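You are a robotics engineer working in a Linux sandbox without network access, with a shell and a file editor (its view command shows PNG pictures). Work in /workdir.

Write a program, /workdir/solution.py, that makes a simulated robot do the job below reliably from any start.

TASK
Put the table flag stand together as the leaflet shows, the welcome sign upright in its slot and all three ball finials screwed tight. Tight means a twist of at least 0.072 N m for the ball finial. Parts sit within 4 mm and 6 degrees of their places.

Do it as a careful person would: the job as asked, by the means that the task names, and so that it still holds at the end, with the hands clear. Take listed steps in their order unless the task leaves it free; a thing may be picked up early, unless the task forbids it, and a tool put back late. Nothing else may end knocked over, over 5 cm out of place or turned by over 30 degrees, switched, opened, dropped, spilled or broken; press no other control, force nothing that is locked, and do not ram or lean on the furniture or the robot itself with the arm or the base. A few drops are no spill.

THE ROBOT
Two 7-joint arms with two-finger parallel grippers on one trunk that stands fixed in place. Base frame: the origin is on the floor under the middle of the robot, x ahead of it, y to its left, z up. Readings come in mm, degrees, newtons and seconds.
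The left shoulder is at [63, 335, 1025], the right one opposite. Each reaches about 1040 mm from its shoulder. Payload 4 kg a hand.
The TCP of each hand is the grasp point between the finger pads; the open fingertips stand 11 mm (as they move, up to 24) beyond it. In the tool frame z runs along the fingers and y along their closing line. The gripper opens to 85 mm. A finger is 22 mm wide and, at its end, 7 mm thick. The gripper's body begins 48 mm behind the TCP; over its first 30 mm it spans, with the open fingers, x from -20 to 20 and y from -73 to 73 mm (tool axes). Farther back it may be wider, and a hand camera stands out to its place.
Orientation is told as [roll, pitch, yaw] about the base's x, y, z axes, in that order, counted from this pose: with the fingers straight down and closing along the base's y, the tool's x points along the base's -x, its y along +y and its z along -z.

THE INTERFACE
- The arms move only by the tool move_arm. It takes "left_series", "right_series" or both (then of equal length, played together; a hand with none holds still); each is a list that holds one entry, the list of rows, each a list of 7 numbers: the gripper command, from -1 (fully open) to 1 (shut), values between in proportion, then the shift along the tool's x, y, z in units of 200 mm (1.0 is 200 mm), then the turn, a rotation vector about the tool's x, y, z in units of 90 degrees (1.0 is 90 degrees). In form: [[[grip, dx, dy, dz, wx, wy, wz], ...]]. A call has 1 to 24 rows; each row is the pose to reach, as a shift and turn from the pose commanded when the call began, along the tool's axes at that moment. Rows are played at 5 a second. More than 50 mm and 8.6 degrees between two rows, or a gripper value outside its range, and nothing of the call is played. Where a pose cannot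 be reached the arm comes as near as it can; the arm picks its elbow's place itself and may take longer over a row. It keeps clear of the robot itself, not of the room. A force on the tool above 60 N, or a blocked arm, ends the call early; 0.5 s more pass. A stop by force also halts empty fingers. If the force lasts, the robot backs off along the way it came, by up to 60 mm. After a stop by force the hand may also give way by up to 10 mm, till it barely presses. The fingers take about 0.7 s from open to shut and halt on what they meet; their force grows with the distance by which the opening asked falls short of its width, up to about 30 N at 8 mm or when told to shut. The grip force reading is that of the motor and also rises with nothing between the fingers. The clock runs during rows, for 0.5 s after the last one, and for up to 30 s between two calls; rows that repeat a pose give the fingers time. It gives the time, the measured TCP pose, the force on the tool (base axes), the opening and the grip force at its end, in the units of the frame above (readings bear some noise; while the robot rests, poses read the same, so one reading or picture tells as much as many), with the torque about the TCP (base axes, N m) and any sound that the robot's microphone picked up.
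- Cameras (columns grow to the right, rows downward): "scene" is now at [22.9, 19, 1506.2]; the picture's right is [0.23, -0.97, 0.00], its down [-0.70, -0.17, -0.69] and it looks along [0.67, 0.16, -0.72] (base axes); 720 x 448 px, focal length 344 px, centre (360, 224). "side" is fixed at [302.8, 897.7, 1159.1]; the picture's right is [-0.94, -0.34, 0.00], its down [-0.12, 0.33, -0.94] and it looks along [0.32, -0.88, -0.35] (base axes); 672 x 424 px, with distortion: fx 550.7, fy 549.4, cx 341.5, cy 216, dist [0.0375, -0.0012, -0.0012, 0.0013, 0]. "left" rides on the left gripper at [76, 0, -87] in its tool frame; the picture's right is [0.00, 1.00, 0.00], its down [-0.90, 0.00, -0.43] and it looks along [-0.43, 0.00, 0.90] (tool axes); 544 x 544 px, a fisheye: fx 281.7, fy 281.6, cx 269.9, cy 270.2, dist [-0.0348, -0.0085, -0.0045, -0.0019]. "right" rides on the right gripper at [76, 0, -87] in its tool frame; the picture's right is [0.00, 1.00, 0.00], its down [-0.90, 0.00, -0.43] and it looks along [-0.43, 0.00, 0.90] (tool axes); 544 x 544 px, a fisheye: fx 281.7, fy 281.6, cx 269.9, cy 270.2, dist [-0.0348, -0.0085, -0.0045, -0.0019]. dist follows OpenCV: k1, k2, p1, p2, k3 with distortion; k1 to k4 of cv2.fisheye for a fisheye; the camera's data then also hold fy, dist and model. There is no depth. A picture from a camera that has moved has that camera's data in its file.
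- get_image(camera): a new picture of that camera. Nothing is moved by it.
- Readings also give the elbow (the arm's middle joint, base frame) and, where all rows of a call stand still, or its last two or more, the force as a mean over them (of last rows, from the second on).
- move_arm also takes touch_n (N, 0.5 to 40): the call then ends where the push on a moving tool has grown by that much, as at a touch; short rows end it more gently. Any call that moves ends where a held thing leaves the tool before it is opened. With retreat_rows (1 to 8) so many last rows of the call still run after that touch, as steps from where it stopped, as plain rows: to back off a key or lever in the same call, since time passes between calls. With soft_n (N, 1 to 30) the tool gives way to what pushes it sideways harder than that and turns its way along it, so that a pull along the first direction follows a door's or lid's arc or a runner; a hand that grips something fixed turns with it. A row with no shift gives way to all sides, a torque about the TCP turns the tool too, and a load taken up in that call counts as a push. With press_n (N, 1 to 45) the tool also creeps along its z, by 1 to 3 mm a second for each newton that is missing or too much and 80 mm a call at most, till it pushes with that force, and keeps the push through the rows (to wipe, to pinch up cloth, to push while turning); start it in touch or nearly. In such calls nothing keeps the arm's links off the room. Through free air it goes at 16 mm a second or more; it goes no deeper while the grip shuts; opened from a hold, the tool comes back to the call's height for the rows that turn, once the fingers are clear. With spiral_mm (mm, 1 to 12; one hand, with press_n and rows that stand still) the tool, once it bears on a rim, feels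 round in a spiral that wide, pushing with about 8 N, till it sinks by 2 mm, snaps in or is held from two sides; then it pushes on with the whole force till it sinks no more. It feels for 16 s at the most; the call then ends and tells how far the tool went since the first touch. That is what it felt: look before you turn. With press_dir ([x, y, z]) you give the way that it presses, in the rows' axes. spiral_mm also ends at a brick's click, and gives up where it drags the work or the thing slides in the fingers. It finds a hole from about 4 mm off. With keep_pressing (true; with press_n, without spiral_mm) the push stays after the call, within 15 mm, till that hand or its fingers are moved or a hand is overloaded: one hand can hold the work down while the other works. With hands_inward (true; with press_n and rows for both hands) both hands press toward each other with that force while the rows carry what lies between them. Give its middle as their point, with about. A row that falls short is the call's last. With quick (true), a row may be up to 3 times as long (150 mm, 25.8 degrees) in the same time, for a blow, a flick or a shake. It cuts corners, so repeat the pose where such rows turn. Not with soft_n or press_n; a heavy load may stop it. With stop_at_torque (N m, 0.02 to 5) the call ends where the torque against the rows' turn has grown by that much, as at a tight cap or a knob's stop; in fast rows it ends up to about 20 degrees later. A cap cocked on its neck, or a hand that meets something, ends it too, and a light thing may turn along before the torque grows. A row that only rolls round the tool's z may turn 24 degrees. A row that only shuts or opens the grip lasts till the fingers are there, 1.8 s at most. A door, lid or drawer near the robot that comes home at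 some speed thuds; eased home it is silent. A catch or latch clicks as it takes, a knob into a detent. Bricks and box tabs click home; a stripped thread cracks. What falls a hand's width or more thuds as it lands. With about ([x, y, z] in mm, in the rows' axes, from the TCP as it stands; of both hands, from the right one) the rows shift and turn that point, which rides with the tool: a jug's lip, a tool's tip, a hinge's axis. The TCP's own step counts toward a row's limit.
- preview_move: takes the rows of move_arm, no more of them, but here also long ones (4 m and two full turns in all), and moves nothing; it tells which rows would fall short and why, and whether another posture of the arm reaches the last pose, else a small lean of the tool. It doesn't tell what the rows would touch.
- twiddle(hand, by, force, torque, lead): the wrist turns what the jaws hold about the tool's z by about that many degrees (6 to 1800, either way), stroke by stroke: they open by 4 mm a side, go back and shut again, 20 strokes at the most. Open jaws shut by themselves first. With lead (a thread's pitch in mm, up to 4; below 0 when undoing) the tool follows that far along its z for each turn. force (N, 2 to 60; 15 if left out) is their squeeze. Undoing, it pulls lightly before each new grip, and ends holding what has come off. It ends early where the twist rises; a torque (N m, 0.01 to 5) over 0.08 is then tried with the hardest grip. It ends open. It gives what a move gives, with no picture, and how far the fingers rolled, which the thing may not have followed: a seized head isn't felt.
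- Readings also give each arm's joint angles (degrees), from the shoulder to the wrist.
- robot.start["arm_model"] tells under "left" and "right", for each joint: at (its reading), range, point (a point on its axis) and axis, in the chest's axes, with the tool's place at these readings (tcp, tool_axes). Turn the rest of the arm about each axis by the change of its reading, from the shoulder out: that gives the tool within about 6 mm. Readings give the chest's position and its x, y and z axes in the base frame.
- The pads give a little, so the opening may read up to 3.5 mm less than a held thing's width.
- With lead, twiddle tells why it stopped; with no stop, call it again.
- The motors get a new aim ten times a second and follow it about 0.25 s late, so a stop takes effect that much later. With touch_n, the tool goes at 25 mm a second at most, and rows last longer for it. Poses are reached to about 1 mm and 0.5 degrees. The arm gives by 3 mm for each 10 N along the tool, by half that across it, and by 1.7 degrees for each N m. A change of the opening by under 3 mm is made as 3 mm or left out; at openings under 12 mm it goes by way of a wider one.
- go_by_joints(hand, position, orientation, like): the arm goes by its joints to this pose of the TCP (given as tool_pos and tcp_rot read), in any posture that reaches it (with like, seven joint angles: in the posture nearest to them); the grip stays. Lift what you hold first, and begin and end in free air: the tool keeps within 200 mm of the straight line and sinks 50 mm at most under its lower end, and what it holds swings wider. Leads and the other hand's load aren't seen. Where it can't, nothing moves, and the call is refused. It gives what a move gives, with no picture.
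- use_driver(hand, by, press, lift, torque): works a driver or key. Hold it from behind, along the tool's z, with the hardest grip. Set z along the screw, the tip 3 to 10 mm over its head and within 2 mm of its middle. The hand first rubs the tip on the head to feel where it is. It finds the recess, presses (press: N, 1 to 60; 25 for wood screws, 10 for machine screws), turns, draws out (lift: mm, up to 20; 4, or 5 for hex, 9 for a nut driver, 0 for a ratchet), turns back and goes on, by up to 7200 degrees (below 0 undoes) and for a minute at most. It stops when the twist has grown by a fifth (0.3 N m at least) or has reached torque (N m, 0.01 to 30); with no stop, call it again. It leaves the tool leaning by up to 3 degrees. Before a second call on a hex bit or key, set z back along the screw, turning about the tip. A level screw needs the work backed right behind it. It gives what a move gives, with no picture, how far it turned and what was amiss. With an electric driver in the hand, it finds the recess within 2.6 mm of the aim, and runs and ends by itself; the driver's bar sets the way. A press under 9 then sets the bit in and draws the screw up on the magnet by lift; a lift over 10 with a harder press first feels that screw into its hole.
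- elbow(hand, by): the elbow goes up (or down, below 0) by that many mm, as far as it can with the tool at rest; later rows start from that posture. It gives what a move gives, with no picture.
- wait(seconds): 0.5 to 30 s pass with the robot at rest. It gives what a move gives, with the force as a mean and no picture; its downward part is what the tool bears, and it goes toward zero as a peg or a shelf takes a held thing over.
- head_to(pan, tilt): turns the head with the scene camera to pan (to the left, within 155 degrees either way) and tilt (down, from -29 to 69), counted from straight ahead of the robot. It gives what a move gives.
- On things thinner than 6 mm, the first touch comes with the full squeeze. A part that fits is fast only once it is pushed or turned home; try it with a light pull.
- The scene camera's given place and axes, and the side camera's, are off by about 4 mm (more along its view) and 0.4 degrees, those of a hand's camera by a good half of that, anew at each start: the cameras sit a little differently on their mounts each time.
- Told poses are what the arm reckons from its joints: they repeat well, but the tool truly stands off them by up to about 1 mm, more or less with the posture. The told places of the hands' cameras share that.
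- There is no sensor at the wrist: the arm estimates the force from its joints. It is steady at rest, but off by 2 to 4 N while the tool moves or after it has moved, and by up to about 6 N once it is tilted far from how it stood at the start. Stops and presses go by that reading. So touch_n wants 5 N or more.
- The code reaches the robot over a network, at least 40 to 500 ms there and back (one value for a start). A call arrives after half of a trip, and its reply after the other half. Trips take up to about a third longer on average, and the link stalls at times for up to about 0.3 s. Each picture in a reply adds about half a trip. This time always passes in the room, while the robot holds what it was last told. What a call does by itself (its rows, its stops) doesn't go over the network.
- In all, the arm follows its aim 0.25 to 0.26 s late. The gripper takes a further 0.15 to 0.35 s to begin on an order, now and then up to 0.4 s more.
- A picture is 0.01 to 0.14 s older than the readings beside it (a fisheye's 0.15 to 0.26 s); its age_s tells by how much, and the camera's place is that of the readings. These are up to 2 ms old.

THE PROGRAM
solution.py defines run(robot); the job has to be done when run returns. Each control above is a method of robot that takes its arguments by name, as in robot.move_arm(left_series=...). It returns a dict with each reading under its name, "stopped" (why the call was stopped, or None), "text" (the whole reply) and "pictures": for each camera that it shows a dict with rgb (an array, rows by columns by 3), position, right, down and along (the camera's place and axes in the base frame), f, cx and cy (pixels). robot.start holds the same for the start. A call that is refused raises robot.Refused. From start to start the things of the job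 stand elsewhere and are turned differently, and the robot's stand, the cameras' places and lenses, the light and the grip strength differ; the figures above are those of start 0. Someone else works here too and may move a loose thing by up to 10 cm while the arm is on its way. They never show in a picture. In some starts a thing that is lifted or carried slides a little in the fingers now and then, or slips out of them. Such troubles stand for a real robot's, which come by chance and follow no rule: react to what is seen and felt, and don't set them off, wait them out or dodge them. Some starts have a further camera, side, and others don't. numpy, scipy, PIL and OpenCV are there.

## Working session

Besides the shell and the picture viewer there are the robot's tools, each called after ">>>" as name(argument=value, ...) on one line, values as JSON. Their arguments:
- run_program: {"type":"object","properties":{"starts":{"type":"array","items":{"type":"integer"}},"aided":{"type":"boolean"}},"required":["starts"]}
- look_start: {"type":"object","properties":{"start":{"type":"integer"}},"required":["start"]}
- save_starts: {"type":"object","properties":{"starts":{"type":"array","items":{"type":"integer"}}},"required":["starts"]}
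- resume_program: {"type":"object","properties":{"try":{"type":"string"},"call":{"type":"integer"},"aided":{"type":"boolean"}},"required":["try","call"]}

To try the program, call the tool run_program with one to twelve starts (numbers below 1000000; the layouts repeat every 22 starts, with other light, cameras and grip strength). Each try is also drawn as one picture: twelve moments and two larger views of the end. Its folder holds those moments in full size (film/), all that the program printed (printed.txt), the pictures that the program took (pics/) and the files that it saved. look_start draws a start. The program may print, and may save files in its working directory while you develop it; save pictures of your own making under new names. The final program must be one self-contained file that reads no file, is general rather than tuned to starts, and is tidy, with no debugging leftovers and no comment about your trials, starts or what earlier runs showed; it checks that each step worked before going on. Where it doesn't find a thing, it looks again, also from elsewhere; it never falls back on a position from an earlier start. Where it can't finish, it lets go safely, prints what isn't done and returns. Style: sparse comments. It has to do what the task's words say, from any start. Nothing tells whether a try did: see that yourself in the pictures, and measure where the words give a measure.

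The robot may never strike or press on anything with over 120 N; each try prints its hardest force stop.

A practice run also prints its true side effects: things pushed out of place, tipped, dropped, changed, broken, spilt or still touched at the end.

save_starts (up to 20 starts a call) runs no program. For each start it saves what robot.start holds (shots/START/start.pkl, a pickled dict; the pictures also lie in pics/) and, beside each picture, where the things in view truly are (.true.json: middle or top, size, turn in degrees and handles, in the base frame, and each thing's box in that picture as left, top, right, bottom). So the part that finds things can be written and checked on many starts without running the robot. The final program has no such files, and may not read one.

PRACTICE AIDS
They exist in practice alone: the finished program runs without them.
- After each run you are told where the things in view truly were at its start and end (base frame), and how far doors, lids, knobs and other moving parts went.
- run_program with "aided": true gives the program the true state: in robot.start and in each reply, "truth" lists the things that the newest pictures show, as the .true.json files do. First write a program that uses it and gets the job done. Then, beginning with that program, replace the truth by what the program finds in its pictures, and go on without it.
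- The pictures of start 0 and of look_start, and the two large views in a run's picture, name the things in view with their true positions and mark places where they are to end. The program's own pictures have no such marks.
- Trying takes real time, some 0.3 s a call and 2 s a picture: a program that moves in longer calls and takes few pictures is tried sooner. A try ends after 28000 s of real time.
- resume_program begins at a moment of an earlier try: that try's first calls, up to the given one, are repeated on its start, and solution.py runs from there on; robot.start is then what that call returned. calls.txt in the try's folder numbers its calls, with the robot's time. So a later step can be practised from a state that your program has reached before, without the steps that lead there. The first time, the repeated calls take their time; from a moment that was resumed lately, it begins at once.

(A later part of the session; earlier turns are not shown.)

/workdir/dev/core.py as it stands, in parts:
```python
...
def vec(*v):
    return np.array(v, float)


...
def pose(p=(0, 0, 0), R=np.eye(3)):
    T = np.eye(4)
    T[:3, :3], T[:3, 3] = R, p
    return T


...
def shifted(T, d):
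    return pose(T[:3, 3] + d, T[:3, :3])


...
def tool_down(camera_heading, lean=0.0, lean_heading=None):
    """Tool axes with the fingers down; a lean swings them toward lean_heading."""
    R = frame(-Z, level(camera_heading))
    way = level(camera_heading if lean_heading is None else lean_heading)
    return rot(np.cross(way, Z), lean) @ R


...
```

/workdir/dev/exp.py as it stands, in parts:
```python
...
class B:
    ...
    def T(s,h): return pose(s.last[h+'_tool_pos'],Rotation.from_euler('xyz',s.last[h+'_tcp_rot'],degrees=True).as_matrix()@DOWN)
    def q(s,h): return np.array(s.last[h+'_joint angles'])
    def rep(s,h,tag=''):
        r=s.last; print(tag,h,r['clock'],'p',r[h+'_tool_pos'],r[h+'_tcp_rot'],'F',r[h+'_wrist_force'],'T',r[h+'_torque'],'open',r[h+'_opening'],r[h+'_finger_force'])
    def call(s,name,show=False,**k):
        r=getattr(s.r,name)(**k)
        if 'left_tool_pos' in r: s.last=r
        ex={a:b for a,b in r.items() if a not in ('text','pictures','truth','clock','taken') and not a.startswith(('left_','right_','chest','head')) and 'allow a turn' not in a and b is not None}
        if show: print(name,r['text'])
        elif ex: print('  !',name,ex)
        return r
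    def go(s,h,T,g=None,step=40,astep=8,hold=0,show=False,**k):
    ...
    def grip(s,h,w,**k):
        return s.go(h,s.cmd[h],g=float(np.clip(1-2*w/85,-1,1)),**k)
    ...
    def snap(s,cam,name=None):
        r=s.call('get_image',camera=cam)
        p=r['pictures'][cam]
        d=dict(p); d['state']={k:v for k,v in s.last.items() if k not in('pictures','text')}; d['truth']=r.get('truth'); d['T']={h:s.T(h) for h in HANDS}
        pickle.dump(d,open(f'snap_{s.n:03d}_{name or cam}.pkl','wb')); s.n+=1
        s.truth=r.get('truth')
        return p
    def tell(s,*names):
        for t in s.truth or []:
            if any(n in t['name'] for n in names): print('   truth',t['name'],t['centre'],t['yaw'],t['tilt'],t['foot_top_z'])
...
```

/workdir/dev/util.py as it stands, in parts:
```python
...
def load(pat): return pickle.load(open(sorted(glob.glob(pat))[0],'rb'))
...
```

```bash
cd /workdir && cat dev/exp.py && cat dev/util.py && cat dev/mont.py && cat summ.py
```

```text
import pickle
np.set_printoptions(precision=2,suppress=True,linewidth=170)
CAM=vec(76,0,-87); LOOK=unit(vec(-.43,0,.903))
class B:
    def __init__(s,robot):
        s.r=robot; s.last=robot.start; s.n=0
        s.g={h:(-1 if robot.start[h+'_opening']>80 else 1) for h in HANDS}
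        s.ch={h:Chain(ARM[h],vec(0,0,1025)) for h in HANDS}
        s.cmd={h:s.T(h) for h in HANDS}
    def T(s,h): return pose(s.last[h+'_tool_pos'],Rotation.from_euler('xyz',s.last[h+'_tcp_rot'],degrees=True).as_matrix()@DOWN)
    def q(s,h): return np.array(s.last[h+'_joint angles'])
    def rep(s,h,tag=''):
        r=s.last; print(tag,h,r['clock'],'p',r[h+'_tool_pos'],r[h+'_tcp_rot'],'F',r[h+'_wrist_force'],'T',r[h+'_torque'],'open',r[h+'_opening'],r[h+'_finger_force'])
    def call(s,name,show=False,**k):
        r=getattr(s.r,name)(**k)
        if 'left_tool_pos' in r: s.last=r
        ex={a:b for a,b in r.items() if a not in ('text','pictures','truth','clock','taken') and not a.startswith(('left_','right_','chest','head')) and 'allow a turn' not in a and b is not None}
        if show: print(name,r['text'])
        elif ex: print('  !',name,ex)
        return r
    def go(s,h,T,g=None,step=40,astep=8,hold=0,show=False,**k):
        if g is not None: s.g[h]=g
        while True:
            A=s.cmd[h]; D=inv(A)@T; d=D[:3,3]; w=rotvec(D[:3,:3])
            n=max(1,int(np.ceil(max(norm(d)/step,norm(w)/astep))))
            m=min(n+hold,24)
            rows=[[float(x) for x in (s.g[h],*(d*min(i,n)/n/200),*(w*min(i,n)/n/90))] for i in range(1,m+1)]
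            r=s.call('move_arm',show=show,**{h+'_series':[rows]},**k)
            s.cmd[h]=blend(A,T,min(m,n)/n)
            if r['stopped'] or gap(s.cmd[h],s.T(h))[0]>3 or 'press_n' in k or 'soft_n' in k: s.cmd[h]=s.T(h)
            if n<=24 or r['stopped']: return r
    def rel(s,h,d,**k): return s.go(h,shifted(s.cmd[h],vec(*d)),**k)
    def grip(s,h,w,**k):
        return s.go(h,s.cmd[h],g=float(np.clip(1-2*w/85,-1,1)),**k)
    def jump(s,h,T,also=()):
        c=s.ch[h]; q=c.postures(T)
        if not len(q): print('NO IK',T[:3,3]); return None
        el=c.forward(q)[2][:,3]
        sc=np.minimum(c.margin(q),25)*2+el[:,2]*.1-np.abs(q-s.q(h)).sum(1)*.05
        q=q[np.argmax(sc)]
        r=s.call('go_by_joints',hand=h,position=T[:3,3].tolist(),orientation=Rotation.from_matrix(T[:3,:3]@DOWN).as_euler('xyz',degrees=True).tolist(),like=q.tolist())
        s.cmd[h]=T
        if gap(T,s.T(h))[0]>2: print('jump off',gap(T,s.T(h))); s.cmd[h]=s.T(h)
        return r
    def snap(s,cam,name=None):
        r=s.call('get_image',camera=cam)
        p=r['pictures'][cam]
        d=dict(p); d['state']={k:v for k,v in s.last.items() if k not in('pictures','text')}; d['truth']=r.get('truth'); d['T']={h:s.T(h) for h in HANDS}
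        pickle.dump(d,open(f'snap_{s.n:03d}_{name or cam}.pkl','wb')); s.n+=1
        s.truth=r.get('truth')
        return p
    def tell(s,*names):
        for t in s.truth or []:
            if any(n in t['name'] for n in names): print('   truth',t['name'],t['centre'],t['yaw'],t['tilt'],t['foot_top_z'])
def view(target,dist,R,off=0):
    look=rot(Y,off)@LOOK
    return pose(np.array(target,float)-R@(CAM+dist*look),R)
ARM={'left': {'at': [30.87, 30.54, 67.78, 82.18, -28.13, 85.78, -144.01], 'range': [[-175.0, 175.0], [-126.0, 126.0], [-175.0, 175.0], [2.0, 145.0], [-175.0, 175.0], [-117.0, 117.0], [-175.0, 175.0]], 'point': [[60.0, 330.0, -128.4], [62.8, 334.6, 0.0], [157.8, 285.2, 181.2], [252.7, 225.7, 359.4], [424.0, 343.2, 341.1], [509.5, 405.1, 333.4], [509.7, 405.1, 165.9]], 'axis': [[0.0, 0.0, -1.0], [0.5131, 0.8583, 0.0], [0.4361, -0.2607, 0.8613], [-0.4903, 0.7338, 0.4704], [0.8069, 0.5861, -0.0733], [-0.5877, 0.8091, 0.0002], [0.0001, 0.0004, -1.0]], 'slides': [False, False, False, False, False, False, False], 'tcp': [509.7, 405.1, 23.9], 'tool_axes': [[-1.0, -0.0001, -0.0001], [-0.0001, 1.0, 0.0004], [0.0001, 0.0004, -1.0]]}, 'right': {'at': [24.07, 23.53, -15.14, 71.94, 5.97, 85.28, 141.48], 'range': [[-175.0, 175.0], [-126.0, 126.0], [-175.0, 175.0], [2.0, 145.0], [-175.0, 175.0], [-117.0, 117.0], [-175.0, 175.0]], 'point': [[60.0, -330.0, -128.4], [62.2, -334.9, 0.0], [141.5, -306.5, 192.9], [214.3, -267.2, 386.4], [372.9, -132.9, 370.0], [455.5, -67.1, 361.3], [455.3, -66.8, 193.8]], 'axis': [[0.0, 0.0, 1.0], [-0.4078, 0.913, 0.0], [-0.3645, -0.1628, -0.9168], [-0.6123, 0.7837, 0.1043], [-0.78, -0.6204, 0.0821], [-0.6224, 0.7827, 0.0006], [0.0002, -0.0006, 1.0]], 'slides': [False, False, False, False, False, False, False], 'tcp': [455.3, -66.8, 51.8], 'tool_axes':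 [[-1.0, 0.0005, 0.0002], [0.0005, 1.0, 0.0006], [-0.0002, 0.0006, -1.0]]}}
import pickle,glob,sys,numpy as np,cv2
np.set_printoptions(precision=2,suppress=True,linewidth=170)
def project(p,P):
    P=np.asarray(P,float); d=P-p['position']
    x,y,z=d@p['right'],d@p['down'],d@p['along']
    if p.get('model')=='fisheye':
        r=np.hypot(x,y)+1e-9; t=np.arctan2(r,z); k=p['dist']; t2=t*t
        s=t*(1+t2*(k[0]+t2*(k[1]+t2*(k[2]+t2*k[3]))))/r
        return np.stack([p['f']*s*x+p['cx'],p['fy']*s*y+p['cy']],-1)
    return np.stack([p['f']*x/z+p['cx'],p.get('fy',p['f'])*y/z+p['cy']],-1)
def rect(p,o,ex,ey,w,h,res=10,grid=5,gamma=1):
    # plane through o; ex to the right, ey up
    o,ex,ey=map(lambda v:np.array(v,float),(o,ex,ey))
    u,v=np.meshgrid(np.arange(-w/2,w/2,1/res),-np.arange(-h/2,h/2,1/res))
    uv=project(p,o+u[...,None]*ex+v[...,None]*ey).astype(np.float32)
    im=cv2.remap(np.ascontiguousarray(p['rgb'][...,::-1]),uv[...,0],uv[...,1],cv2.INTER_CUBIC)
    im=(255*(im/255.)**gamma).astype(np.uint8)
    if grid:
        for a in np.arange(-(w//2//grid)*grid,w/2,grid):
            for b in np.arange(-(h//2//grid)*grid,h/2,grid):
                cv2.circle(im,(int((a+w/2)*res),int((h/2-b)*res)),2 if (a==0 or b==0) else 1,(0,255,0),-1)
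        for a in np.arange(-(w//2//10)*10,w/2,10): cv2.putText(im,str(int(a)),(int((a+w/2)*res)-8,im.shape[0]-4),0,.4,(255,255,0),1)
        for b in np.arange(-(h//2//10)*10,h/2,10): cv2.putText(im,str(int(b)),(2,int((h/2-b)*res)+4),0,.4,(255,255,0),1)
    return im
def load(pat): return pickle.load(open(sorted(glob.glob(pat))[0],'rb'))
def tile(ims,cols,out):
    h=max(i.shape[0] for i in ims);w=max(i.shape[1] for i in ims)
    o=np.zeros((h*((len(ims)+cols-1)//cols),w*cols,3),np.uint8)
    for k,i in enumerate(ims): o[h*(k//cols):h*(k//cols)+i.shape[0],w*(k%cols):w*(k%cols)+i.shape[1]]=i
    cv2.imwrite(out,o)
import sys,glob,pickle,numpy as np,cv2
# usage: mont.py out cols scale rot crop(x0,y0,x1,y1|-) files...
out,cols,sc,rot,crop=sys.argv[1],int(sys.argv[2]),float(sys.argv[3]),int(sys.argv[4]),sys.argv[5]
ims=[]
for f in sys.argv[6:]:
    im=pickle.load(open(f,'rb'))['rgb'][...,::-1] if f.endswith('pkl') else cv2.imread(f)
    if crop!='-':
        x0,y0,x1,y1=map(int,crop.split(',')); im=im[y0:y1,x0:x1]
    if rot: im=im[::-1,::-1]
    im=cv2.resize(np.ascontiguousarray(im),None,fx=sc,fy=sc,interpolation=cv2.INTER_CUBIC if sc>1 else cv2.INTER_AREA)
    cv2.putText(im,f.split('/')[-1][:-4],(3,14),0,.5,(0,255,0),1)
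    ims.append(im)
h=max(i.shape[0] for i in ims);w=max(i.shape[1] for i in ims)
o=np.zeros((h*((len(ims)+cols-1)//cols),w*cols,3),np.uint8)
for k,i in enumerate(ims): o[h*(k//cols):h*(k//cols)+i.shape[0],w*(k%cols):w*(k%cols)+i.shape[1]]=i
cv2.imwrite(out,o)
import json,glob,pickle
for s in range(26):
    th={}
    for f in glob.glob(f'shots/{s}/pics/*.true.json'):
        for t in json.load(open(f))['things']:
            th[(t['name'],tuple(t['centre']))]=t
    d=pickle.load(open(f'shots/{s}/start.pkl','rb'))
    print('==',s,list(d['pictures']),d['left_tool_pos'],d['right_tool_pos'],d['head pan, tilt'],d['chest position'], d['left_tcp_rot'], d['right_tcp_rot'])
    for k in sorted(th):
        t=th[k];print('   ',t['name'],[int(x) for x in t['centre']],[int(x) for x in t['size']],t['yaw'],t['tilt'],t['foot_top_z'])
```

```bash
cd /workdir && python dev/mont.py /tmp/m.png 2 1 0 - shots/0/pics/*scene.png shots/8/pics/*scene.png shots/21/pics/*scene.png shots/13/pics/*scene.png; ls shots/0/pics; python summ.py | head -60
```

```text
000_left.json
000_left.png
000_left.true.json
000_right.json
000_right.png
000_right.true.json
000_scene.json
000_scene.png
000_scene.true.json
000_side.json
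000_side.png
000_side.true.json
== 0 ['scene', 'right', 'left', 'side'] [509.8, 405.1, 1048.7] [455.1, -66.7, 1076.7] [13.5, 46.3] [-0.0, -0.0, 1025.0] [0.0, 0.0, 0.0] [0.0, 0.0, 0.0]
    ball finial [532, 214, 749] [18, 18, 30] -94.0 88 [739.0, 758.0]
    ball finial [544, 155, 749] [18, 18, 30] -127.0 88 [739.0, 758.0]
    ball finial [636, 435, 749] [18, 18, 30] -5.0 88 [739.0, 758.0]
    flag holder [694, -45, 761] [105, 200, 42] -96.0 0 [740.0, 782.0]
    flag stand base [752, 181, 755] [240, 75, 30] -94.0 0 [740.0, 770.0]
    mast holder [655, 360, 754] [70, 200, 28] -90.0 0 [740.0, 768.0]
    pink flag [557, 260, 767] [85, 14, 55] 175.0 0 [740.0, 795.0]
    red flag [637, -78, 755] [85, 14, 55] 66.0 90 [748.0, 762.0]
    short mast [585, 360, 816] [18, 18, 137] 0.0 0 [747.0, 884.0]
    short mast [655, 360, 816] [18, 18, 137] 0.0 0 [747.0, 884.0]
    sign holder [628, 130, 748] [120, 36, 16] -122.0 0 [740.0, 756.0]
    tall mast [725, 360, 833] [18, 18, 172] 0.0 0 [747.0, 919.0]
    welcome sign [628, 130, 766] [100, 4, 36] -122.0 0 [748.0, 784.0]
    white flag [782, 5, 767] [85, 14, 55] -96.0 90 [737.0, 796.0]
== 1 ['scene', 'right', 'left', 'side'] [400.7, 656.8, 1019.5] [491.5, -231.8, 985.9] [-2.4, 39.1] [-0.0, -0.1, 1024.8] [0.0, 0.0, -0.1] [0.0, 0.0, 0.0]
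    ball finial [576, 132, 749] [18, 18, 30] -37.0 88 [739.0, 758.0]
    ball finial [641, 203, 749] [18, 18, 30] 46.0 88 [739.0, 758.0]
    ball finial [654, -40, 749] [18, 18, 30] 133.0 88 [738.0, 759.0]
    flag holder [754, -187, 761] [105, 200, 42] -99.0 0 [740.0, 782.0]
    flag stand base [738, 81, 755] [240, 75, 30] -94.0 0 [740.0, 770.0]
    pink flag [713, -205, 781] [85, 14, 55] 168.0 0 [754.0, 809.0]
    red flag [635, -247, 767] [85, 14, 55] -160.0 0 [740.0, 795.0]
    short mast [641, 335, 816] [18, 18, 137] -23.0 0 [747.0, 884.0]
    short mast [705, 308, 816] [18, 18, 137] -23.0 0 [747.0, 884.0]
    sign holder [630, 100, 748] [120, 36, 16] -90.0 0 [740.0, 756.0]
    tall mast [770, 281, 833] [18, 18, 172] -23.0 0 [747.0, 919.0]
    welcome sign [630, 100, 766] [100, 4, 36] -90.0 0 [748.0, 784.0]
    white flag [584, -15, 767] [85, 14, 55] 155.0 0 [740.0, 795.0]
== 2 ['scene', 'right', 'left', 'side'] [506.8, 195.9, 1034.2] [519.2, -160.5, 1031.7] [5.6, 49.1] [-0.1, -0.0, 1024.9] [0.0, 0.0, 0.0] [0.1, -0.1, 0.0]
    ball finial [533, 108, 749] [18, 18, 30] 148.0 88 [738.0, 759.0]
    ball finial [674, 249, 749] [18, 18, 30] 93.0 88 [739.0, 758.0]
    ball finial [810, -78, 749] [18, 18, 30] 57.0 88 [739.0, 758.0]
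    flag holder [655, -113, 761] [105, 200, 42] -90.0 0 [740.0, 782.0]
    flag stand base [742, 93, 755] [240, 75, 30] -82.0 0 [740.0, 770.0]
    mast holder [621, 339, 754] [70, 200, 28] -90.0 0 [740.0, 768.0]
    pink flag [734, -124, 781] [85, 14, 55] -19.0 0 [754.0, 809.0]
    red flag [659, 25, 767] [85, 14, 55] 94.0 0 [740.0, 795.0]
    short mast [551, 339, 816] [18, 18, 137] 0.0 0 [747.0, 884.0]
    short mast [621, 339, 816] [18, 18, 137] 0.0 0 [747.0, 884.0]
    sign holder [617, 114, 748] [120, 36, 16] -83.0 0 [740.0, 756.0]
    tall mast [691, 338, 833] [18, 18, 172] 0.0 0 [747.0, 919.0]
    welcome sign [617, 114, 766] [100, 4, 36] -83.0 0 [748.0, 784.0]
    white flag [606, -198, 767] [85, 14, 55] 4.0 0 [740.0, 795.0]
== 3 ['scene', 'right', 'left', 'side'] [284.7, 596.9, 1072.5] [523.6, -143.9, 988.1] [-5.4, 51.7] [0.2, -0.2, 1024.7] [0.0, 0.0, -0.1] [0.0, 0.0, 0.1]
    ball finial [553, 47, 749] [18, 18, 30] -53.0 88 [739.0, 758.0]
    ball finial [627, 251, 749] [18, 18, 30] 50.0 88 [739.0, 758.0]
    ball finial [723, 241, 749] [18, 18, 30] -98.0 88 [739.0, 758.0]
    flag holder [641, -127, 761] [105, 200, 42] -90.0 0 [740.0, 782.0]
    flag stand base [737, 83, 755] [240, 75, 30] -96.0 0 [740.0, 770.0]
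    pink flag [530, 190, 767] [85, 14, 55] 142.0 0 [740.0, 795.0]
    red flag [638, -129, 781] [85, 14, 55] -95.0 0 [754.0, 809.0]
    short mast [620, 363, 816] [18, 18, 137] -10.0 0 [747.0, 884.0]
    short mast [689, 350, 816] [18, 18, 137] -10.0 0 [747.0, 884.0]
    sign holder [612, 131, 748] [120, 36, 16] -98.0 0 [740.0, 756.0]
    tall mast [758, 338, 833] [18, 18, 172] -10.0 0 [747.0, 919.0]
    welcome sign [612, 131, 766] [100, 4, 36] -98.0 0 [748.0, 784.0]
    white flag [595, -35, 767] [85, 14, 55] -20.0 0 [740.0, 795.0]
== 4 ['scene', 'right', 'left', 'side'] [473.0, 267.3, 1016.8] [439.8, -133.6, 1052.0] [7.8, 49.0] [-0.0, -0.0, 1024.7] [0.0, 0.0, 0.0] [0.0, 0.0, 0.0]
    ball finial [541, 248, 749] [18, 18, 30] -159.0 88 [739.0, 758.0]Traceback (most recent call last):
  File "/workdir/summ.py", line 8, in <module>
    print('==',s,list(d['pictures']),d['left_tool_pos'],d['right_tool_pos'],d['head pan, tilt'],d['chest position'], d['left_tcp_rot'], d['right_tcp_rot'])
    ~~~~~^^^^^^^^^^^^^^^^^^^^^^^^^^^^^^^^^^^^^^^^^^^^^^^^^^^^^^^^^^^^^^^^^^^^^^^^^^^^^^^^^^^^^^^^^^^^^^^^^^^^^^^^^^^^^^^^^^^^^^^^^^^^^^^^^^^^^^^^^^^^^^^^^^
BrokenPipeError: [Errno 32] Broken pipe
```

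View /tmp/m.png

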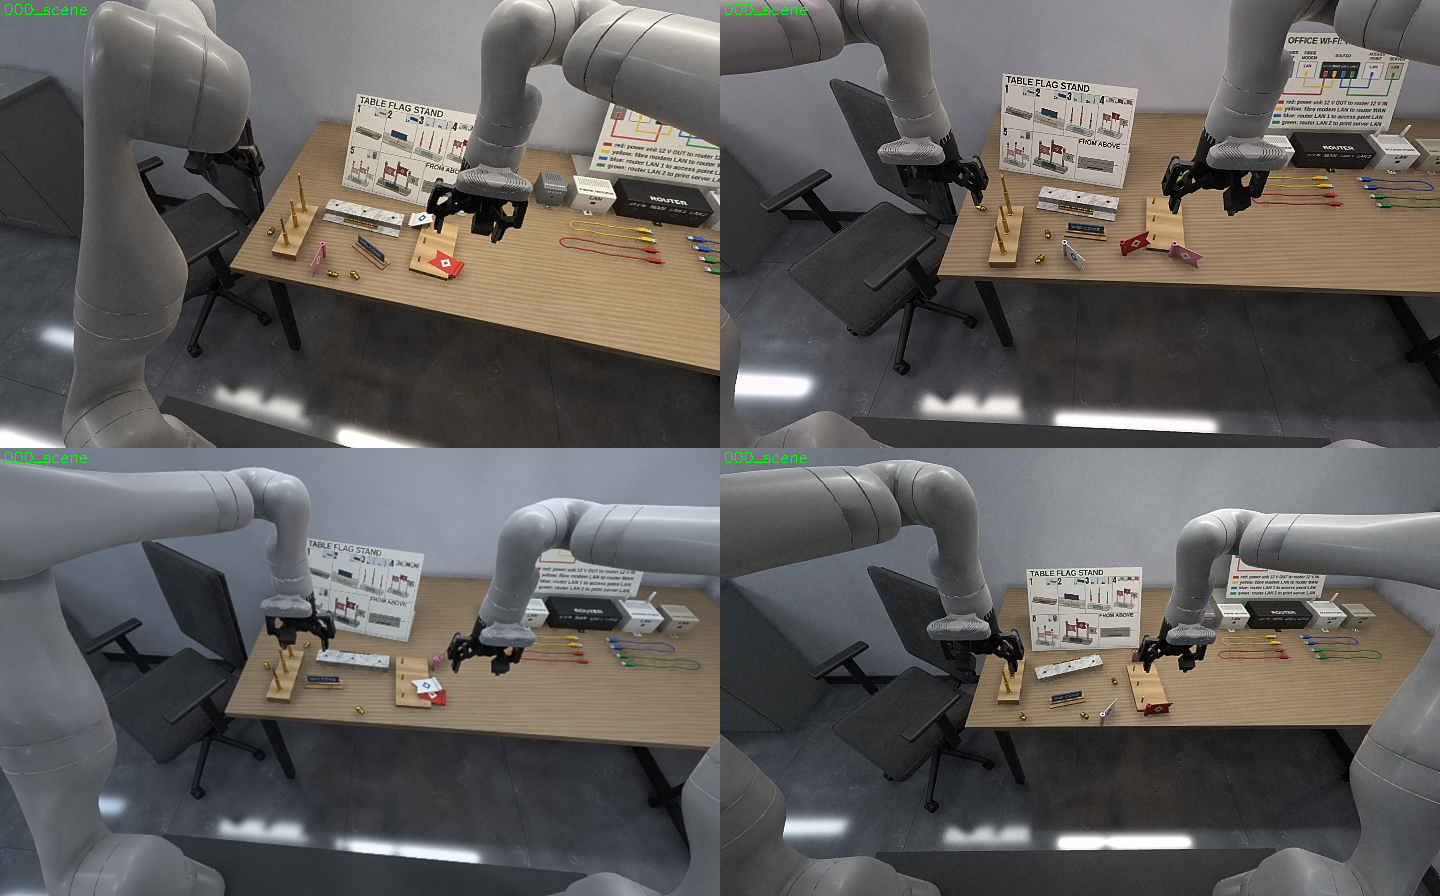

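```bash
cd /workdir && cat > dev/lay.py <<'EOF'
import json,glob,pickle,numpy as np
def layout(s):
    th={}
    for f in glob.glob(f'/workdir/shots/{s}/pics/*.true.json'):
        for t in json.load(open(f))['things']:
            th[(t['name'],tuple(t['centre']))]=t
    return [th[k] for k in sorted(th)]
if __name__=='__main__':
  for s in range(22):
    L=layout(s); o=[]
    for t in L:
        n=t['name']; c=[int(x) for x in t['centre']]
        if 'base' in n: o.append(f"BASE{c[:2]}{t['yaw']:.0f}")
        elif n.endswith('flag'): o.append(f"{n[0].upper()}{c}{t['yaw']:.0f}/{t['tilt']}")
        elif 'finial' in n: o.append(f"f{c[:2]}{t['yaw']:.0f}")
        elif n=='tall mast': o.append(f"T{c[:2]}")
        elif n=='welcome sign': o.append(f"S{c[:2]}{t['yaw']:.0f}")
    print(s,' '.join(o).replace(', ',','))
EOF
python dev/lay.py; cat runs/010_start7/calls.txt | tail -12; cat runs/011_start7/printed.txt | head -40; ls runs/011_start7
```

```text
0 f[532,214]-94 f[544,155]-127 f[636,435]-5 BASE[752,181]-94 P[557,260,767]175/0 R[637,-78,755]66/90 T[725,360] S[628,130]-122 W[782,5,767]-96/90
1 f[576,132]-37 f[641,203]46 f[654,-40]133 BASE[738,81]-94 P[713,-205,781]168/0 R[635,-247,767]-160/0 T[770,281] S[630,100]-90 W[584,-15,767]155/0
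2 f[533,108]148 f[674,249]93 f[810,-78]57 BASE[742,93]-82 P[734,-124,781]-19/0 R[659,25,767]94/0 T[691,338] S[617,114]-83 W[606,-198,767]4/0
3 f[553,47]-53 f[627,251]50 f[723,241]-98 BASE[737,83]-96 P[530,190,767]142/0 R[638,-129,781]-95/0 T[758,338] S[612,131]-98 W[595,-35,767]-20/0
4 f[541,248]-159 f[630,-6]-6 f[739,262]-140 BASE[739,78]-94 P[544,-4,767]-7/0 R[537,179,767]11/0 T[711,337] S[652,144]-94 W[779,-168,744]-77/90
5 f[531,102]-94 f[562,0]-95 f[590,214]-85 BASE[714,102]-89 P[661,-138,781]-96/0 R[788,88,767]92/0 T[698,325] S[635,118]-88 W[602,133,767]-71/0
6 f[534,-92]-56 f[562,190]4 f[792,240]56 BASE[718,127]-90 P[600,-134,744]-105/90 R[697,-47,767]178/0 T[690,318] S[639,94]-90 W[756,-152,781]9/0
7 f[536,170]-175 f[551,306]-10 f[625,312]105 BASE[712,164]-95 P[803,28,767]-73/0 R[642,-217,767]-60/0 T[812,411] S[592,196]-87 W[561,7,767]-6/0
8 f[547,135]-27 f[634,122]13 f[728,331]72 BASE[753,43]-101 P[562,-248,767]-120/0 R[592,-119,775]-68/12 T[692,236] S[645,15]-96 W[548,44,767]-136/0
9 f[520,187]-72 f[544,374]14 f[569,220]-126 BASE[726,119]-90 P[669,102,755]104/66 R[642,-165,781]-90/0 T[686,297] S[615,107]-78 W[593,-15,767]-173/0
10 f[593,111]166 f[779,-31]178 f[816,184]-20 BASE[737,129]90 P[783,-214,767]42/0 R[644,-167,781]34/0 T[732,338] S[637,5]-92 W[639,194,767]8/0
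11 f[575,166]-9 f[631,164]167 f[773,256]-7 BASE[749,96]-85 P[693,-205,767]-36/0 R[528,-35,767]-178/0 T[757,343] S[614,57]-106 W[777,-139,744]15/90
12 f[550,240]43 f[594,116]62 f[817,109]-84 BASE[706,-6]89 P[716,-293,767]3/0 R[591,-127,744]9/90 T[756,269] S[590,-32]-102 W[756,-215,781]0/0
13 f[525,171]35 f[528,-25]48 f[670,-132]15 BASE[738,30]107 P[775,-249,767]-93/0 R[540,-258,767]-84/0 T[747,226] S[591,33]-77 W[529,-100,767]-39/0
14 f[573,166]106 f[619,158]127 f[782,29]-67 BASE[708,44]-91 P[570,-130,767]-58/0 R[604,-211,781]168/0 T[733,263] S[593,60]-92 W[788,-187,781]-29/0
15 f[508,17]74 f[539,291]-123 f[589,354]16 BASE[745,138]-84 P[776,-30,753]140/90 R[570,-20,744]-148/90 T[810,414] S[605,111]-58 W[748,-177,744]-22/90
16 f[539,-48]-161 f[620,137]-68 f[786,-11]165 BASE[707,31]-89 P[799,-126,767]98/0 R[513,64,767]100/0 T[700,227] S[615,4]-91 W[578,-119,751]-134/90
17 f[523,221]88 f[804,136]15 f[810,30]-153 BASE[720,113]-85 P[559,111,767]34/0 R[695,-224,744]-118/90 T[724,383] S[635,92]-92 W[754,-145,781]31/0
18 f[578,131]86 f[635,454]-124 f[651,103]-156 BASE[747,163]-91 P[660,-94,781]54/0 R[526,-1,767]66/0 T[703,367] S[649,242]-70 W[815,-56,744]-80/90
19 f[553,327]-130 f[623,378]146 f[677,375]-152 BASE[728,206]99 P[524,86,767]-81/0 R[789,-4,751]-168/90 T[785,451] S[604,218]-64 W[692,-94,767]12/0
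20 f[564,218]-93 f[582,-81]-30 f[743,215]-178 BASE[719,47]-96 P[508,114,767]81/0 R[684,-242,767]-17/0 T[722,304] S[602,19]-98 W[628,170,767]71/0
21 f[531,46]-132 f[681,372]-142 f[793,257]148 BASE[733,84]86 P[745,-206,767]-36/0 R[602,-172,754]82/91 T[711,290] S[623,169]-87 W[630,-155,760]108/83
72 126.0 s move_arm
73 126.1 s get_image
74 128.7 s move_arm
75 130.9 s move_arm
76 131.9 s move_arm
77 132.0 s get_image
78 154.8 s twiddle
79 154.9 s get_image
80 186.9 s twiddle
81 187.0 s get_image
82 218.9 s twiddle
83 219.0 s get_image
  ! move_arm {'right hand out of reach, approached as far as the arm can': 'row 11 (row 11: joint 6, 7 at its end (1 is at the shoulder); short by 4.0 mm and 4.0 degrees)'}
  ! move_arm {'right hand out of reach, approached as far as the arm can': 'row 1 (row 1: joint 6, 7 at its end (1 is at the shoulder); short by 1.0 mm and 8.0 degrees)'}
  ! move_arm {'right hand out of reach, approached as far as the arm can': 'row 1 (row 1: joint 6, 7 at its end (1 is at the shoulder); short by 15.0 mm and 7.0 degrees)'}
[ -14.    64.3 -117.8   85.1   64.5  117.2  175.2]
  ! move_arm {'right hand out of reach, approached as far as the arm can': 'row 1 (row 1: joint 6, 7 at its end (1 is at the shoulder); short by 26.0 mm and 6.0 degrees)'}
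 right 138.1 p [453.2, -156.1, 1048.3] [-1.4, 0.3, 79.8] F [-1.7, -0.8, 0.5] T [0.02, -0.52, 0.07] open 34.4 0.0
[ -13.3   64.3 -117.2   85.3   65.2  117.   175.8]
  ! move_arm {'right hand out of reach, approached as far as the arm can': 'row 1 (row 1: joint 6, 7 at its end (1 is at the shoulder); short by 30.0 mm and 7.0 degrees)'}
 right 138.9 p [453.4, -152.7, 1045.2] [-2.1, 0.7, 80.3] F [-2.4, 0.1, 1.8] T [-0.17, -0.75, 0.11] open 34.4 0.1
 right 140.5 p [453.6, -152.8, 1045.3] [-2.1, 0.6, 80.3] F [-2.2, 0.1, 1.8] T [-0.17, -0.73, 0.12] open 0.0 28.3
   truth flag stand base [709.0, 165.0, 755.0] -95.0 0 [740.0, 770.0]
   truth short mast [732.0, 253.0, 818.0] 1.0 0 [749.0, 886.0]
   truth tall mast [812.0, 411.0, 833.0] 0.0 0 [747.0, 919.0]
   truth short mast [742.0, 411.0, 816.0] 0.0 0 [747.0, 884.0]
   truth white flag [729.0, 217.0, 851.0] -95.0 2 [822.0, 879.0]
   truth ball finial [625.0, 312.0, 749.0] 105.0 88 [739.0, 758.0]
   truth ball finial [536.0, 170.0, 749.0] -175.0 88 [739.0, 758.0]
   truth ball finial [732.0, 253.0, 899.0] 171.0 0 [884.0, 914.0]
   truth mast holder [742.0, 411.0, 754.0] -90.0 0 [740.0, 768.0]
  ! twiddle {'fingers rolled': 360.0, 'strokes': 3}
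 left 164.3 p [731.5, 252.6, 915.5] [0.1, -0.4, 59.7] F [1.5, 1.3, 0.0] T [-0.23, 0.29, 0.17] open 26.0 0.1
 right 164.3 p [453.6, -152.8, 1045.3] [-2.1, 0.6, 80.3] F [-1.5, 0.7, 0.7] T [-0.18, -0.64, 0.12] open 0.0 27.8
   truth short mast [732.0, 253.0, 818.0] 52.0 0 [749.0, 886.0]
   truth tall mast [812.0, 411.0, 833.0] 0.0 0 [747.0, 919.0]
   truth short mast [742.0, 411.0, 816.0] 0.0 0 [747.0, 884.0]
   truth white flag [757.0, 228.0, 851.0] -44.0 2 [822.0, 879.0]
   truth ball finial [625.0, 312.0, 749.0] 105.0 88 [739.0, 758.0]
   truth ball finial [536.0, 170.0, 749.0] -175.0 88 [739.0, 758.0]
   truth ball finial [732.0, 253.0, 899.0] 171.0 0 [884.0, 914.0]
   truth mast holder [742.0, 411.0, 754.0] -90.0 0 [740.0, 768.0]
  ! twiddle {'fingers rolled': 360.0, 'strokes': 3}
 left 195.5 p [732.2, 252.2, 915.4] [-0.5, -0.8, 59.8] F [0.1, 0.8, 0.3] T [-0.13, -0.03, 0.02] open 26.0 0.1
 right 195.5 p [453.6, -152.8, 1045.3] [-2.1, 0.6, 80.3] F [-1.9, -1.9, 0.6] T [0.21, -0.63, 0.12] open 0.0 27.4
   truth short mast [733.0, 253.0, 818.0] 107.0 0 [749.0, 886.0]
   truth tall mast [812.0, 411.0, 833.0] 0.0 0 [747.0, 919.0]
   truth short mast [742.0, 411.0, 816.0] 0.0 0 [747.0, 884.0]
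   truth white flag [767.0, 260.0, 851.0] 11.0 2 [822.0, 879.0]
   truth ball finial [625.0, 312.0, 749.0] 105.0 88 [739.0, 758.0]
   truth ball finial [536.0, 170.0, 749.0] -175.0 88 [739.0, 758.0]
   truth ball finial [733.0, 253.0, 898.0] 171.0 0 [884.0, 913.0]
calls.txt
film
film.png
pics
printed.txt
snap_000_hold.pkl
snap_001_hold.pkl
snap_002_side.pkl
snap_003_scene.pkl
snap_004_tw.pkl
snap_005_tw.pkl
snap_006_tw.pkl
snap_007_tw.pkl
snap_008_tw.pkl
snap_009_tw.pkl
solution.py
```

```bash
cd /workdir && sed -n 40,100p runs/011_start7/printed.txt | grep -v "811\|812\|742\|625\|536"; sed -n '/^def run/,$p' runs/011_start7/solution.py; sed -n '/^def run/,$p' runs/010_start7/solution.py; grep -v "811\|812\|742\|625\|536" runs/010_start7/printed.txt
```

```text
   truth ball finial [733.0, 253.0, 898.0] 171.0 0 [884.0, 913.0]
  ! twiddle {'fingers rolled': 360.0, 'strokes': 3}
 left 227.1 p [729.8, 253.8, 915.7] [-1.2, -0.8, 59.6] F [0.6, -0.2, -0.8] T [-0.18, -0.07, -0.01] open 26.0 0.1
 right 227.1 p [453.6, -152.8, 1045.3] [-2.1, 0.6, 80.3] F [-1.8, -0.2, 1.1] T [-0.1, -0.66, 0.07] open 0.0 28.1
   truth short mast [732.0, 253.0, 818.0] 147.0 0 [749.0, 886.0]
   truth white flag [754.0, 281.0, 851.0] 52.0 2 [822.0, 879.0]
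   truth ball finial [732.0, 253.0, 898.0] 172.0 0 [883.0, 913.0]
  ! twiddle {'fingers rolled': 360.0, 'strokes': 3}
 left 258.6 p [729.3, 254.2, 915.7] [-1.8, -1.3, 59.8] F [0.9, 0.7, -1.7] T [-0.16, 0.02, 0.08] open 26.0 0.1
 right 258.6 p [453.6, -152.8, 1045.3] [-2.1, 0.6, 80.3] F [-0.9, -0.7, 0.4] T [-0.06, -0.54, 0.09] open 0.0 28.4
   truth short mast [732.0, 253.0, 818.0] 170.0 0 [749.0, 886.0]
   truth white flag [740.0, 287.0, 851.0] 77.0 1 [822.0, 879.0]
   truth ball finial [732.0, 253.0, 898.0] 171.0 0 [883.0, 913.0]
  ! twiddle {'fingers rolled': 360.0, 'strokes': 3}
 left 290.3 p [727.8, 254.5, 915.5] [-2.1, -1.6, 59.6] F [-0.5, 0.3, -0.4] T [-0.19, -0.07, -0.02] open 26.0 0.1
 right 290.3 p [453.6, -152.8, 1045.3] [-2.1, 0.6, 80.3] F [0.3, 0.2, 1.0] T [-0.18, -0.34, 0.14] open 0.0 28.3
   truth short mast [732.0, 253.0, 818.0] -148.0 0 [749.0, 886.0]
   truth white flag [713.0, 284.0, 851.0] 121.0 1 [822.0, 879.0]
   truth ball finial [732.0, 253.0, 898.0] 171.0 0 [883.0, 913.0]
  ! twiddle {'fingers rolled': 360.0, 'strokes': 3}
 left 321.9 p [726.0, 254.6, 916.8] [-2.9, -2.1, 59.8] F [1.4, 0.2, 1.1] T [-0.08, 0.0, 0.07] open 26.0 0.1
 right 321.9 p [453.6, -152.8, 1045.3] [-2.1, 0.6, 80.3] F [0.1, 0.9, 0.3] T [-0.27, -0.36, 0.12] open 0.0 27.9
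   truth short mast [731.0, 252.0, 818.0] 3.0 1 [749.0, 887.0]
   truth white flag [732.0, 216.0, 850.0] -87.0 2 [821.0, 880.0]
   truth ball finial [730.0, 251.0, 898.0] 174.0 1 [883.0, 913.0]
def run(robot):
    b=B(robot); L,R='left','right'
    b.g[L]=0.1
    m=vec(732,253.5,0)
    H=tool_down(5,72); P=pose(vec(m[0],m[1],803)-13*H[:,2],H)
    b.go(R,pose((455,-150,1050),tool_down(-90)))
    b.go(R,pose((455,-150,1050),tool_down(0)))
    b.go(R,pose((620,0,950),tool_down(15,60)),g=0.2); print(b.q(R))
    b.go(R,shifted(P,-80*H[:,2])); b.rep(R); print(b.q(R))
    b.go(R,P); b.rep(R); b.snap(R,'hold')
    b.grip(R,0); b.rep(R); b.snap(R,'hold'); b.snap('side'); b.snap('scene'); b.tell('finial','mast','white','base')
    for i in range(6):
        r=b.call('twiddle',hand=L,by=360,lead=1.0,force=15); b.rep(L); b.rep(R); b.snap(R,'tw'); b.tell('finial','mast','white')
        if r['stopped'] or r['fingers rolled']<350: print(r['text']); break
def run(robot):
    b=B(robot); L,R='left','right'
    b.g[L]=1
    m=vec(732,253.5,0)
    b.grip(L,35); b.snap(L,'rel'); b.tell('finial','mast','white')
    b.rel(L,(-10,0,30)); b.snap(L,'rel'); b.tell('finial','mast','white')
    b.go(L,pose((m[0],m[1],960),tool_down(120)))
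    b.go(L,pose((m[0],m[1],950),tool_down(60)))
    b.go(L,pose((m[0],m[1],916),tool_down(60))); b.snap(L,'above'); b.rep(L); print(b.q(L))
    for i in range(3):
        r=b.call('twiddle',hand=L,by=360,lead=0.8,force=15); b.rep(L); b.snap(L,'tw'); b.tell('finial','mast','white','base')
   truth short mast [732.0, 253.0, 818.0] 1.0 0 [749.0, 886.0]
   truth white flag [729.0, 217.0, 851.0] -95.0 2 [822.0, 879.0]
   truth ball finial [732.0, 253.0, 899.0] 171.0 0 [884.0, 914.0]
   truth short mast [732.0, 253.0, 818.0] 1.0 0 [749.0, 886.0]
   truth white flag [729.0, 217.0, 851.0] -95.0 2 [822.0, 879.0]
   truth ball finial [732.0, 253.0, 899.0] 171.0 0 [884.0, 914.0]
 left 131.9 p [730.8, 253.7, 915.7] [-0.4, 0.2, -120.0] F [0.6, -0.4, 0.0] T [-0.15, 0.07, 0.04] open 34.8 0.0
[  5.5  59.7  -4.1  32.8   3.9  87.9 -67.7]
  ! twiddle {'fingers rolled': 360.0, 'strokes': 3}
 left 154.8 p [730.3, 253.2, 915.1] [0.1, -0.4, 59.9] F [0.3, 0.5, 0.1] T [-0.12, -0.07, 0.08] open 26.0 0.1
   truth flag stand base [709.0, 165.0, 755.0] -95.0 0 [740.0, 770.0]
   truth short mast [732.0, 253.0, 818.0] 26.0 0 [749.0, 886.0]
   truth white flag [744.0, 219.0, 851.0] -69.0 2 [822.0, 879.0]
   truth ball finial [732.0, 253.0, 899.0] 172.0 0 [884.0, 914.0]
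  ! twiddle {'fingers rolled': 360.0, 'strokes': 3}
 left 186.9 p [729.9, 253.5, 915.3] [-0.7, -0.9, 59.8] F [0.4, 0.1, -0.7] T [-0.22, -0.03, -0.08] open 26.0 0.1
   truth flag stand base [709.0, 165.0, 755.0] -95.0 0 [740.0, 770.0]
   truth short mast [732.0, 253.0, 818.0] 68.0 0 [749.0, 886.0]
   truth white flag [763.0, 237.0, 851.0] -27.0 2 [822.0, 879.0]
   truth ball finial [732.0, 253.0, 899.0] 172.0 0 [884.0, 914.0]
  ! twiddle {'fingers rolled': 360.0, 'strokes': 3}
 left 218.9 p [729.8, 254.2, 915.8] [-1.2, -1.2, 59.5] F [1.6, -0.1, 0.7] T [-0.03, 0.18, 0.06] open 26.0 0.0
   truth flag stand base [709.0, 165.0, 755.0] -95.0 0 [740.0, 770.0]
   truth short mast [732.0, 253.0, 818.0] 117.0 0 [749.0, 886.0]
   truth white flag [765.0, 267.0, 851.0] 23.0 2 [822.0, 879.0]
   truth ball finial [732.0, 253.0, 898.0] 171.0 0 [884.0, 913.0]
```

```bash
cd /workdir && cat dev/core.py dev/exp.py > solution.py && cat >> solution.py <<'EOF'
def run(robot):
    b=B(robot); L,R='left','right'
    b.g[L]=0.2
    m=vec(732,253.5,0)
    r=b.call('twiddle',hand=L,by=100,lead=0.8,force=15); b.snap(L,'tw'); b.tell('finial','short')
    r=b.call('twiddle',hand=L,by=-100,lead=-0.0,force=15); b.snap(L,'tw'); b.tell('finial','short')
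    b.cmd[L]=b.T(L)
    b.go(L,pose((m[0],m[1],916),tool_down(60)),g=0.2)
    H=tool_down(10,80); P=pose(vec(m[0],m[1],803)-13*H[:,2],H)
    b.go(R,pose((455,-200,1050),tool_down(90)))
    b.go(R,pose((455,-150,1050),tool_down(0)))
    b.go(R,pose((620,50,930),tool_down(15,60)),g=0.2); print(b.q(R))
    b.go(R,shifted(P,-80*H[:,2]+vec(0,0,10))); b.rep(R); print(b.q(R))
    b.go(R,P); b.rep(R); b.snap(R,'hold')
    b.grip(R,0); b.rep(R); b.snap(R,'hold'); b.snap('side'); b.snap('scene'); b.tell('finial','short','white','base')
    for i in range(8):
        r=b.call('twiddle',hand=L,by=360,lead=0.8,force=15,torque=0.1); b.rep(L); b.rep(R); b.snap(R,'tw'); b.tell('finial','short','white')
        if r['stopped'] or r['fingers rolled']<350: print(r['text']); break
        b.cmd[L]=b.T(L); b.go(L,pose((m[0],m[1],915-i*.8),tool_down(60)),g=0.3)
EOF
sed -i 's/if any(n in t\[.name.\] for n in names): print/if any(n in t["name"] for n in names) and abs(t["centre"][1]-253)<100 and t["centre"][0]>690: print/' solution.py
```

```text
(no output)
```

>>> resume_program(try="010_start7", call=77, aided=true)

```text
start 7: the program ran to its end; ended at 279 s after 26 calls; force stops 0; side effects: flags mast0 is still touched; flags finial2 is still touched; picture: runs/013_start7/film.png
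truly, at the start (base frame, mm): flag stand base middle [712.0, 164.0, 755.0], turned -95.0 degrees; short mast middle [672.0, 410.0, 816.0], turned 0.0 degrees; pink flag middle [803.0, 28.0, 767.0], turned -73.0 degrees; tall mast middle [812.0, 411.0, 833.0], turned 0.0 degrees; red flag middle [642.0, -217.0, 767.0], turned -60.0 degrees; short mast middle [742.0, 411.0, 816.0], turned 0.0 degrees; white flag middle [561.0, 7.0, 767.0], turned -6.0 degrees; welcome sign middle [592.0, 196.0, 766.0], turned -87.0 degrees; ball finial middle [625.0, 312.0, 749.0], turned 105.0 degrees; ball finial middle [536.0, 170.0, 749.0], turned -175.0 degrees; ball finial middle [551.0, 306.0, 749.0], turned -10.0 degrees; sign holder middle [592.0, 196.0, 748.0], turned -87.0 degrees; mast holder middle [742.0, 411.0, 754.0], turned -90.0 degrees; flag holder middle [735.0, -127.0, 761.0], turned -92.0 degrees
truly, at the end (base frame, mm): flag stand base middle [708.0, 164.0, 755.0], turned -95.0 degrees; short mast middle [735.0, 252.0, 818.0], turned -5.0 degrees; pink flag middle [803.0, 28.0, 767.0], turned -73.0 degrees; tall mast middle [812.0, 411.0, 833.0], turned 0.0 degrees; red flag middle [642.0, -217.0, 767.0], turned -60.0 degrees; short mast middle [742.0, 411.0, 816.0], turned 0.0 degrees; white flag middle [731.0, 217.0, 852.0], turned -102.0 degrees; welcome sign middle [684.0, 166.0, 767.0], turned -95.0 degrees; ball finial middle [625.0, 312.0, 749.0], turned 105.0 degrees; ball finial middle [536.0, 170.0, 749.0], turned -175.0 degrees; ball finial middle [742.0, 252.0, 897.0], turned 168.0 degrees; sign holder middle [591.0, 196.0, 748.0], turned -87.0 degrees; mast holder middle [742.0, 411.0, 754.0], turned -90.0 degrees; leaflet middle [961.0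, 229.0, 873.0], turned -91.0 degrees; flag holder middle [735.0, -127.0, 761.0], turned -92.0 degrees
 0.0 mm and 5.0 degrees)'}
  ! twiddle {'fingers rolled': 360.0, 'strokes': 4}
 left 231.1 p [731.0, 253.1, 909.4] [0.5, 0.1, 158.8] F [-0.3, 0.0, -0.5] T [-0.08, -0.13, 0.04] open 26.0 0.1
 right 231.1 p [719.6, 251.0, 805.4] [0.8, 80.1, -169.3] F [-1.4, -1.3, 1.6] T [-0.2, 0.14, 0.31] open 11.6 37.6
   truth short mast [732.0, 253.0, 818.0] 0.0 0 [749.0, 887.0]
   truth white flag [727.0, 218.0, 851.0] -96.0 2 [822.0, 879.0]
   truth ball finial [731.0, 253.0, 897.0] 168.0 0 [882.0, 912.0]
  ! twiddle {'fingers rolled': 360.0, 'strokes': 3}
 left 256.9 p [731.8, 254.0, 913.0] [0.1, 0.1, 59.8] F [1.7, 0.3, -0.6] T [-0.01, 0.19, 0.07] open 26.0 0.2
 right 256.9 p [719.8, 250.9, 805.3] [0.9, 80.1, -169.3] F [-1.9, -2.3, 3.3] T [-0.32, 0.51, 0.17] open 11.6 37.7
   truth short mast [732.0, 253.0, 818.0] -1.0 0 [749.0, 886.0]
   truth white flag [727.0, 218.0, 851.0] -97.0 2 [822.0, 879.0]
   truth ball finial [732.0, 253.0, 896.0] 168.0 0 [881.0, 911.0]
  ! move_arm {'left hand out of reach, approached as far as the arm can': 'row 11 (row 11: joint 7 at its end (1 is at the shoulder); short by 0.0 mm and 4.0 degrees)'}
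  ! twiddle {'stopped': 'the grip shut on nothing', 'fingers rolled': 0.0, 'strokes': 0}
 left 278.3 p [723.4, 258.0, 907.3] [0.1, -0.3, 157.3] F [-3.1, 3.9, 0.0] T [-0.23, 0.12, 0.09] open 0.0 27.4
 right 278.3 p [721.5, 249.9, 806.1] [-2.3, 80.1, -172.5] F [1.2, -1.8, 6.0] T [0.01, 0.39, 0.21] open 11.6 37.4
   truth short mast [735.0, 252.0, 818.0] -5.0 5 [749.0, 888.0]
   truth white flag [731.0, 217.0, 852.0] -102.0 5 [823.0, 880.0]
   truth ball finial [742.0, 252.0, 897.0] 168.0 5 [881.0, 913.0]
clock: 278.3
left_tool_pos: [723.4, 258.0, 907.3]
left_tcp_rot: [0.1, -0.3, 157.3]
left_wrist_force: [-3.1, 3.9, 0.0]
left_mean force: [-0.46, 3.16, 0.94]
left_torque: [-0.23, 0.12, 0.09]
left_opening: 0.0
left_finger_force: 27.4
left_joint angles: [-9.0, 72.8, -83.8, 36.4, 74.7, 100.4, -5.2]
left_elbow: [453.1, 404.1, 1154.9]
right_tool_pos: [721.5, 249.9, 806.1]
right_tcp_rot: [-2.3, 80.1, -172.5]
right_wrist_force: [1.2, -1.8, 6.0]
right_mean force: [-0.34, -2.03, 5.47]
right_torque: [0.01, 0.39, 0.21]
right_opening: 11.6
right_finger_force: 37.4
right_joint angles: [80.3, 104.3, 89.3, 54.3, -16.5, 15.0, -87.7]
right_elbow: [140.0, 68.0, 914.0]
chest position: [-0.2, -0.1, 1024.8]
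chest axes: [[1.0, 0.0, 0.0001], [0.0, 1.0, 0.0], [-0.0001, 0.0, 1.0]]
head pan, tilt: [8.9, 46.5]
fingers rolled: 0.0
strokes: 0
stopped: the grip shut on nothing
```

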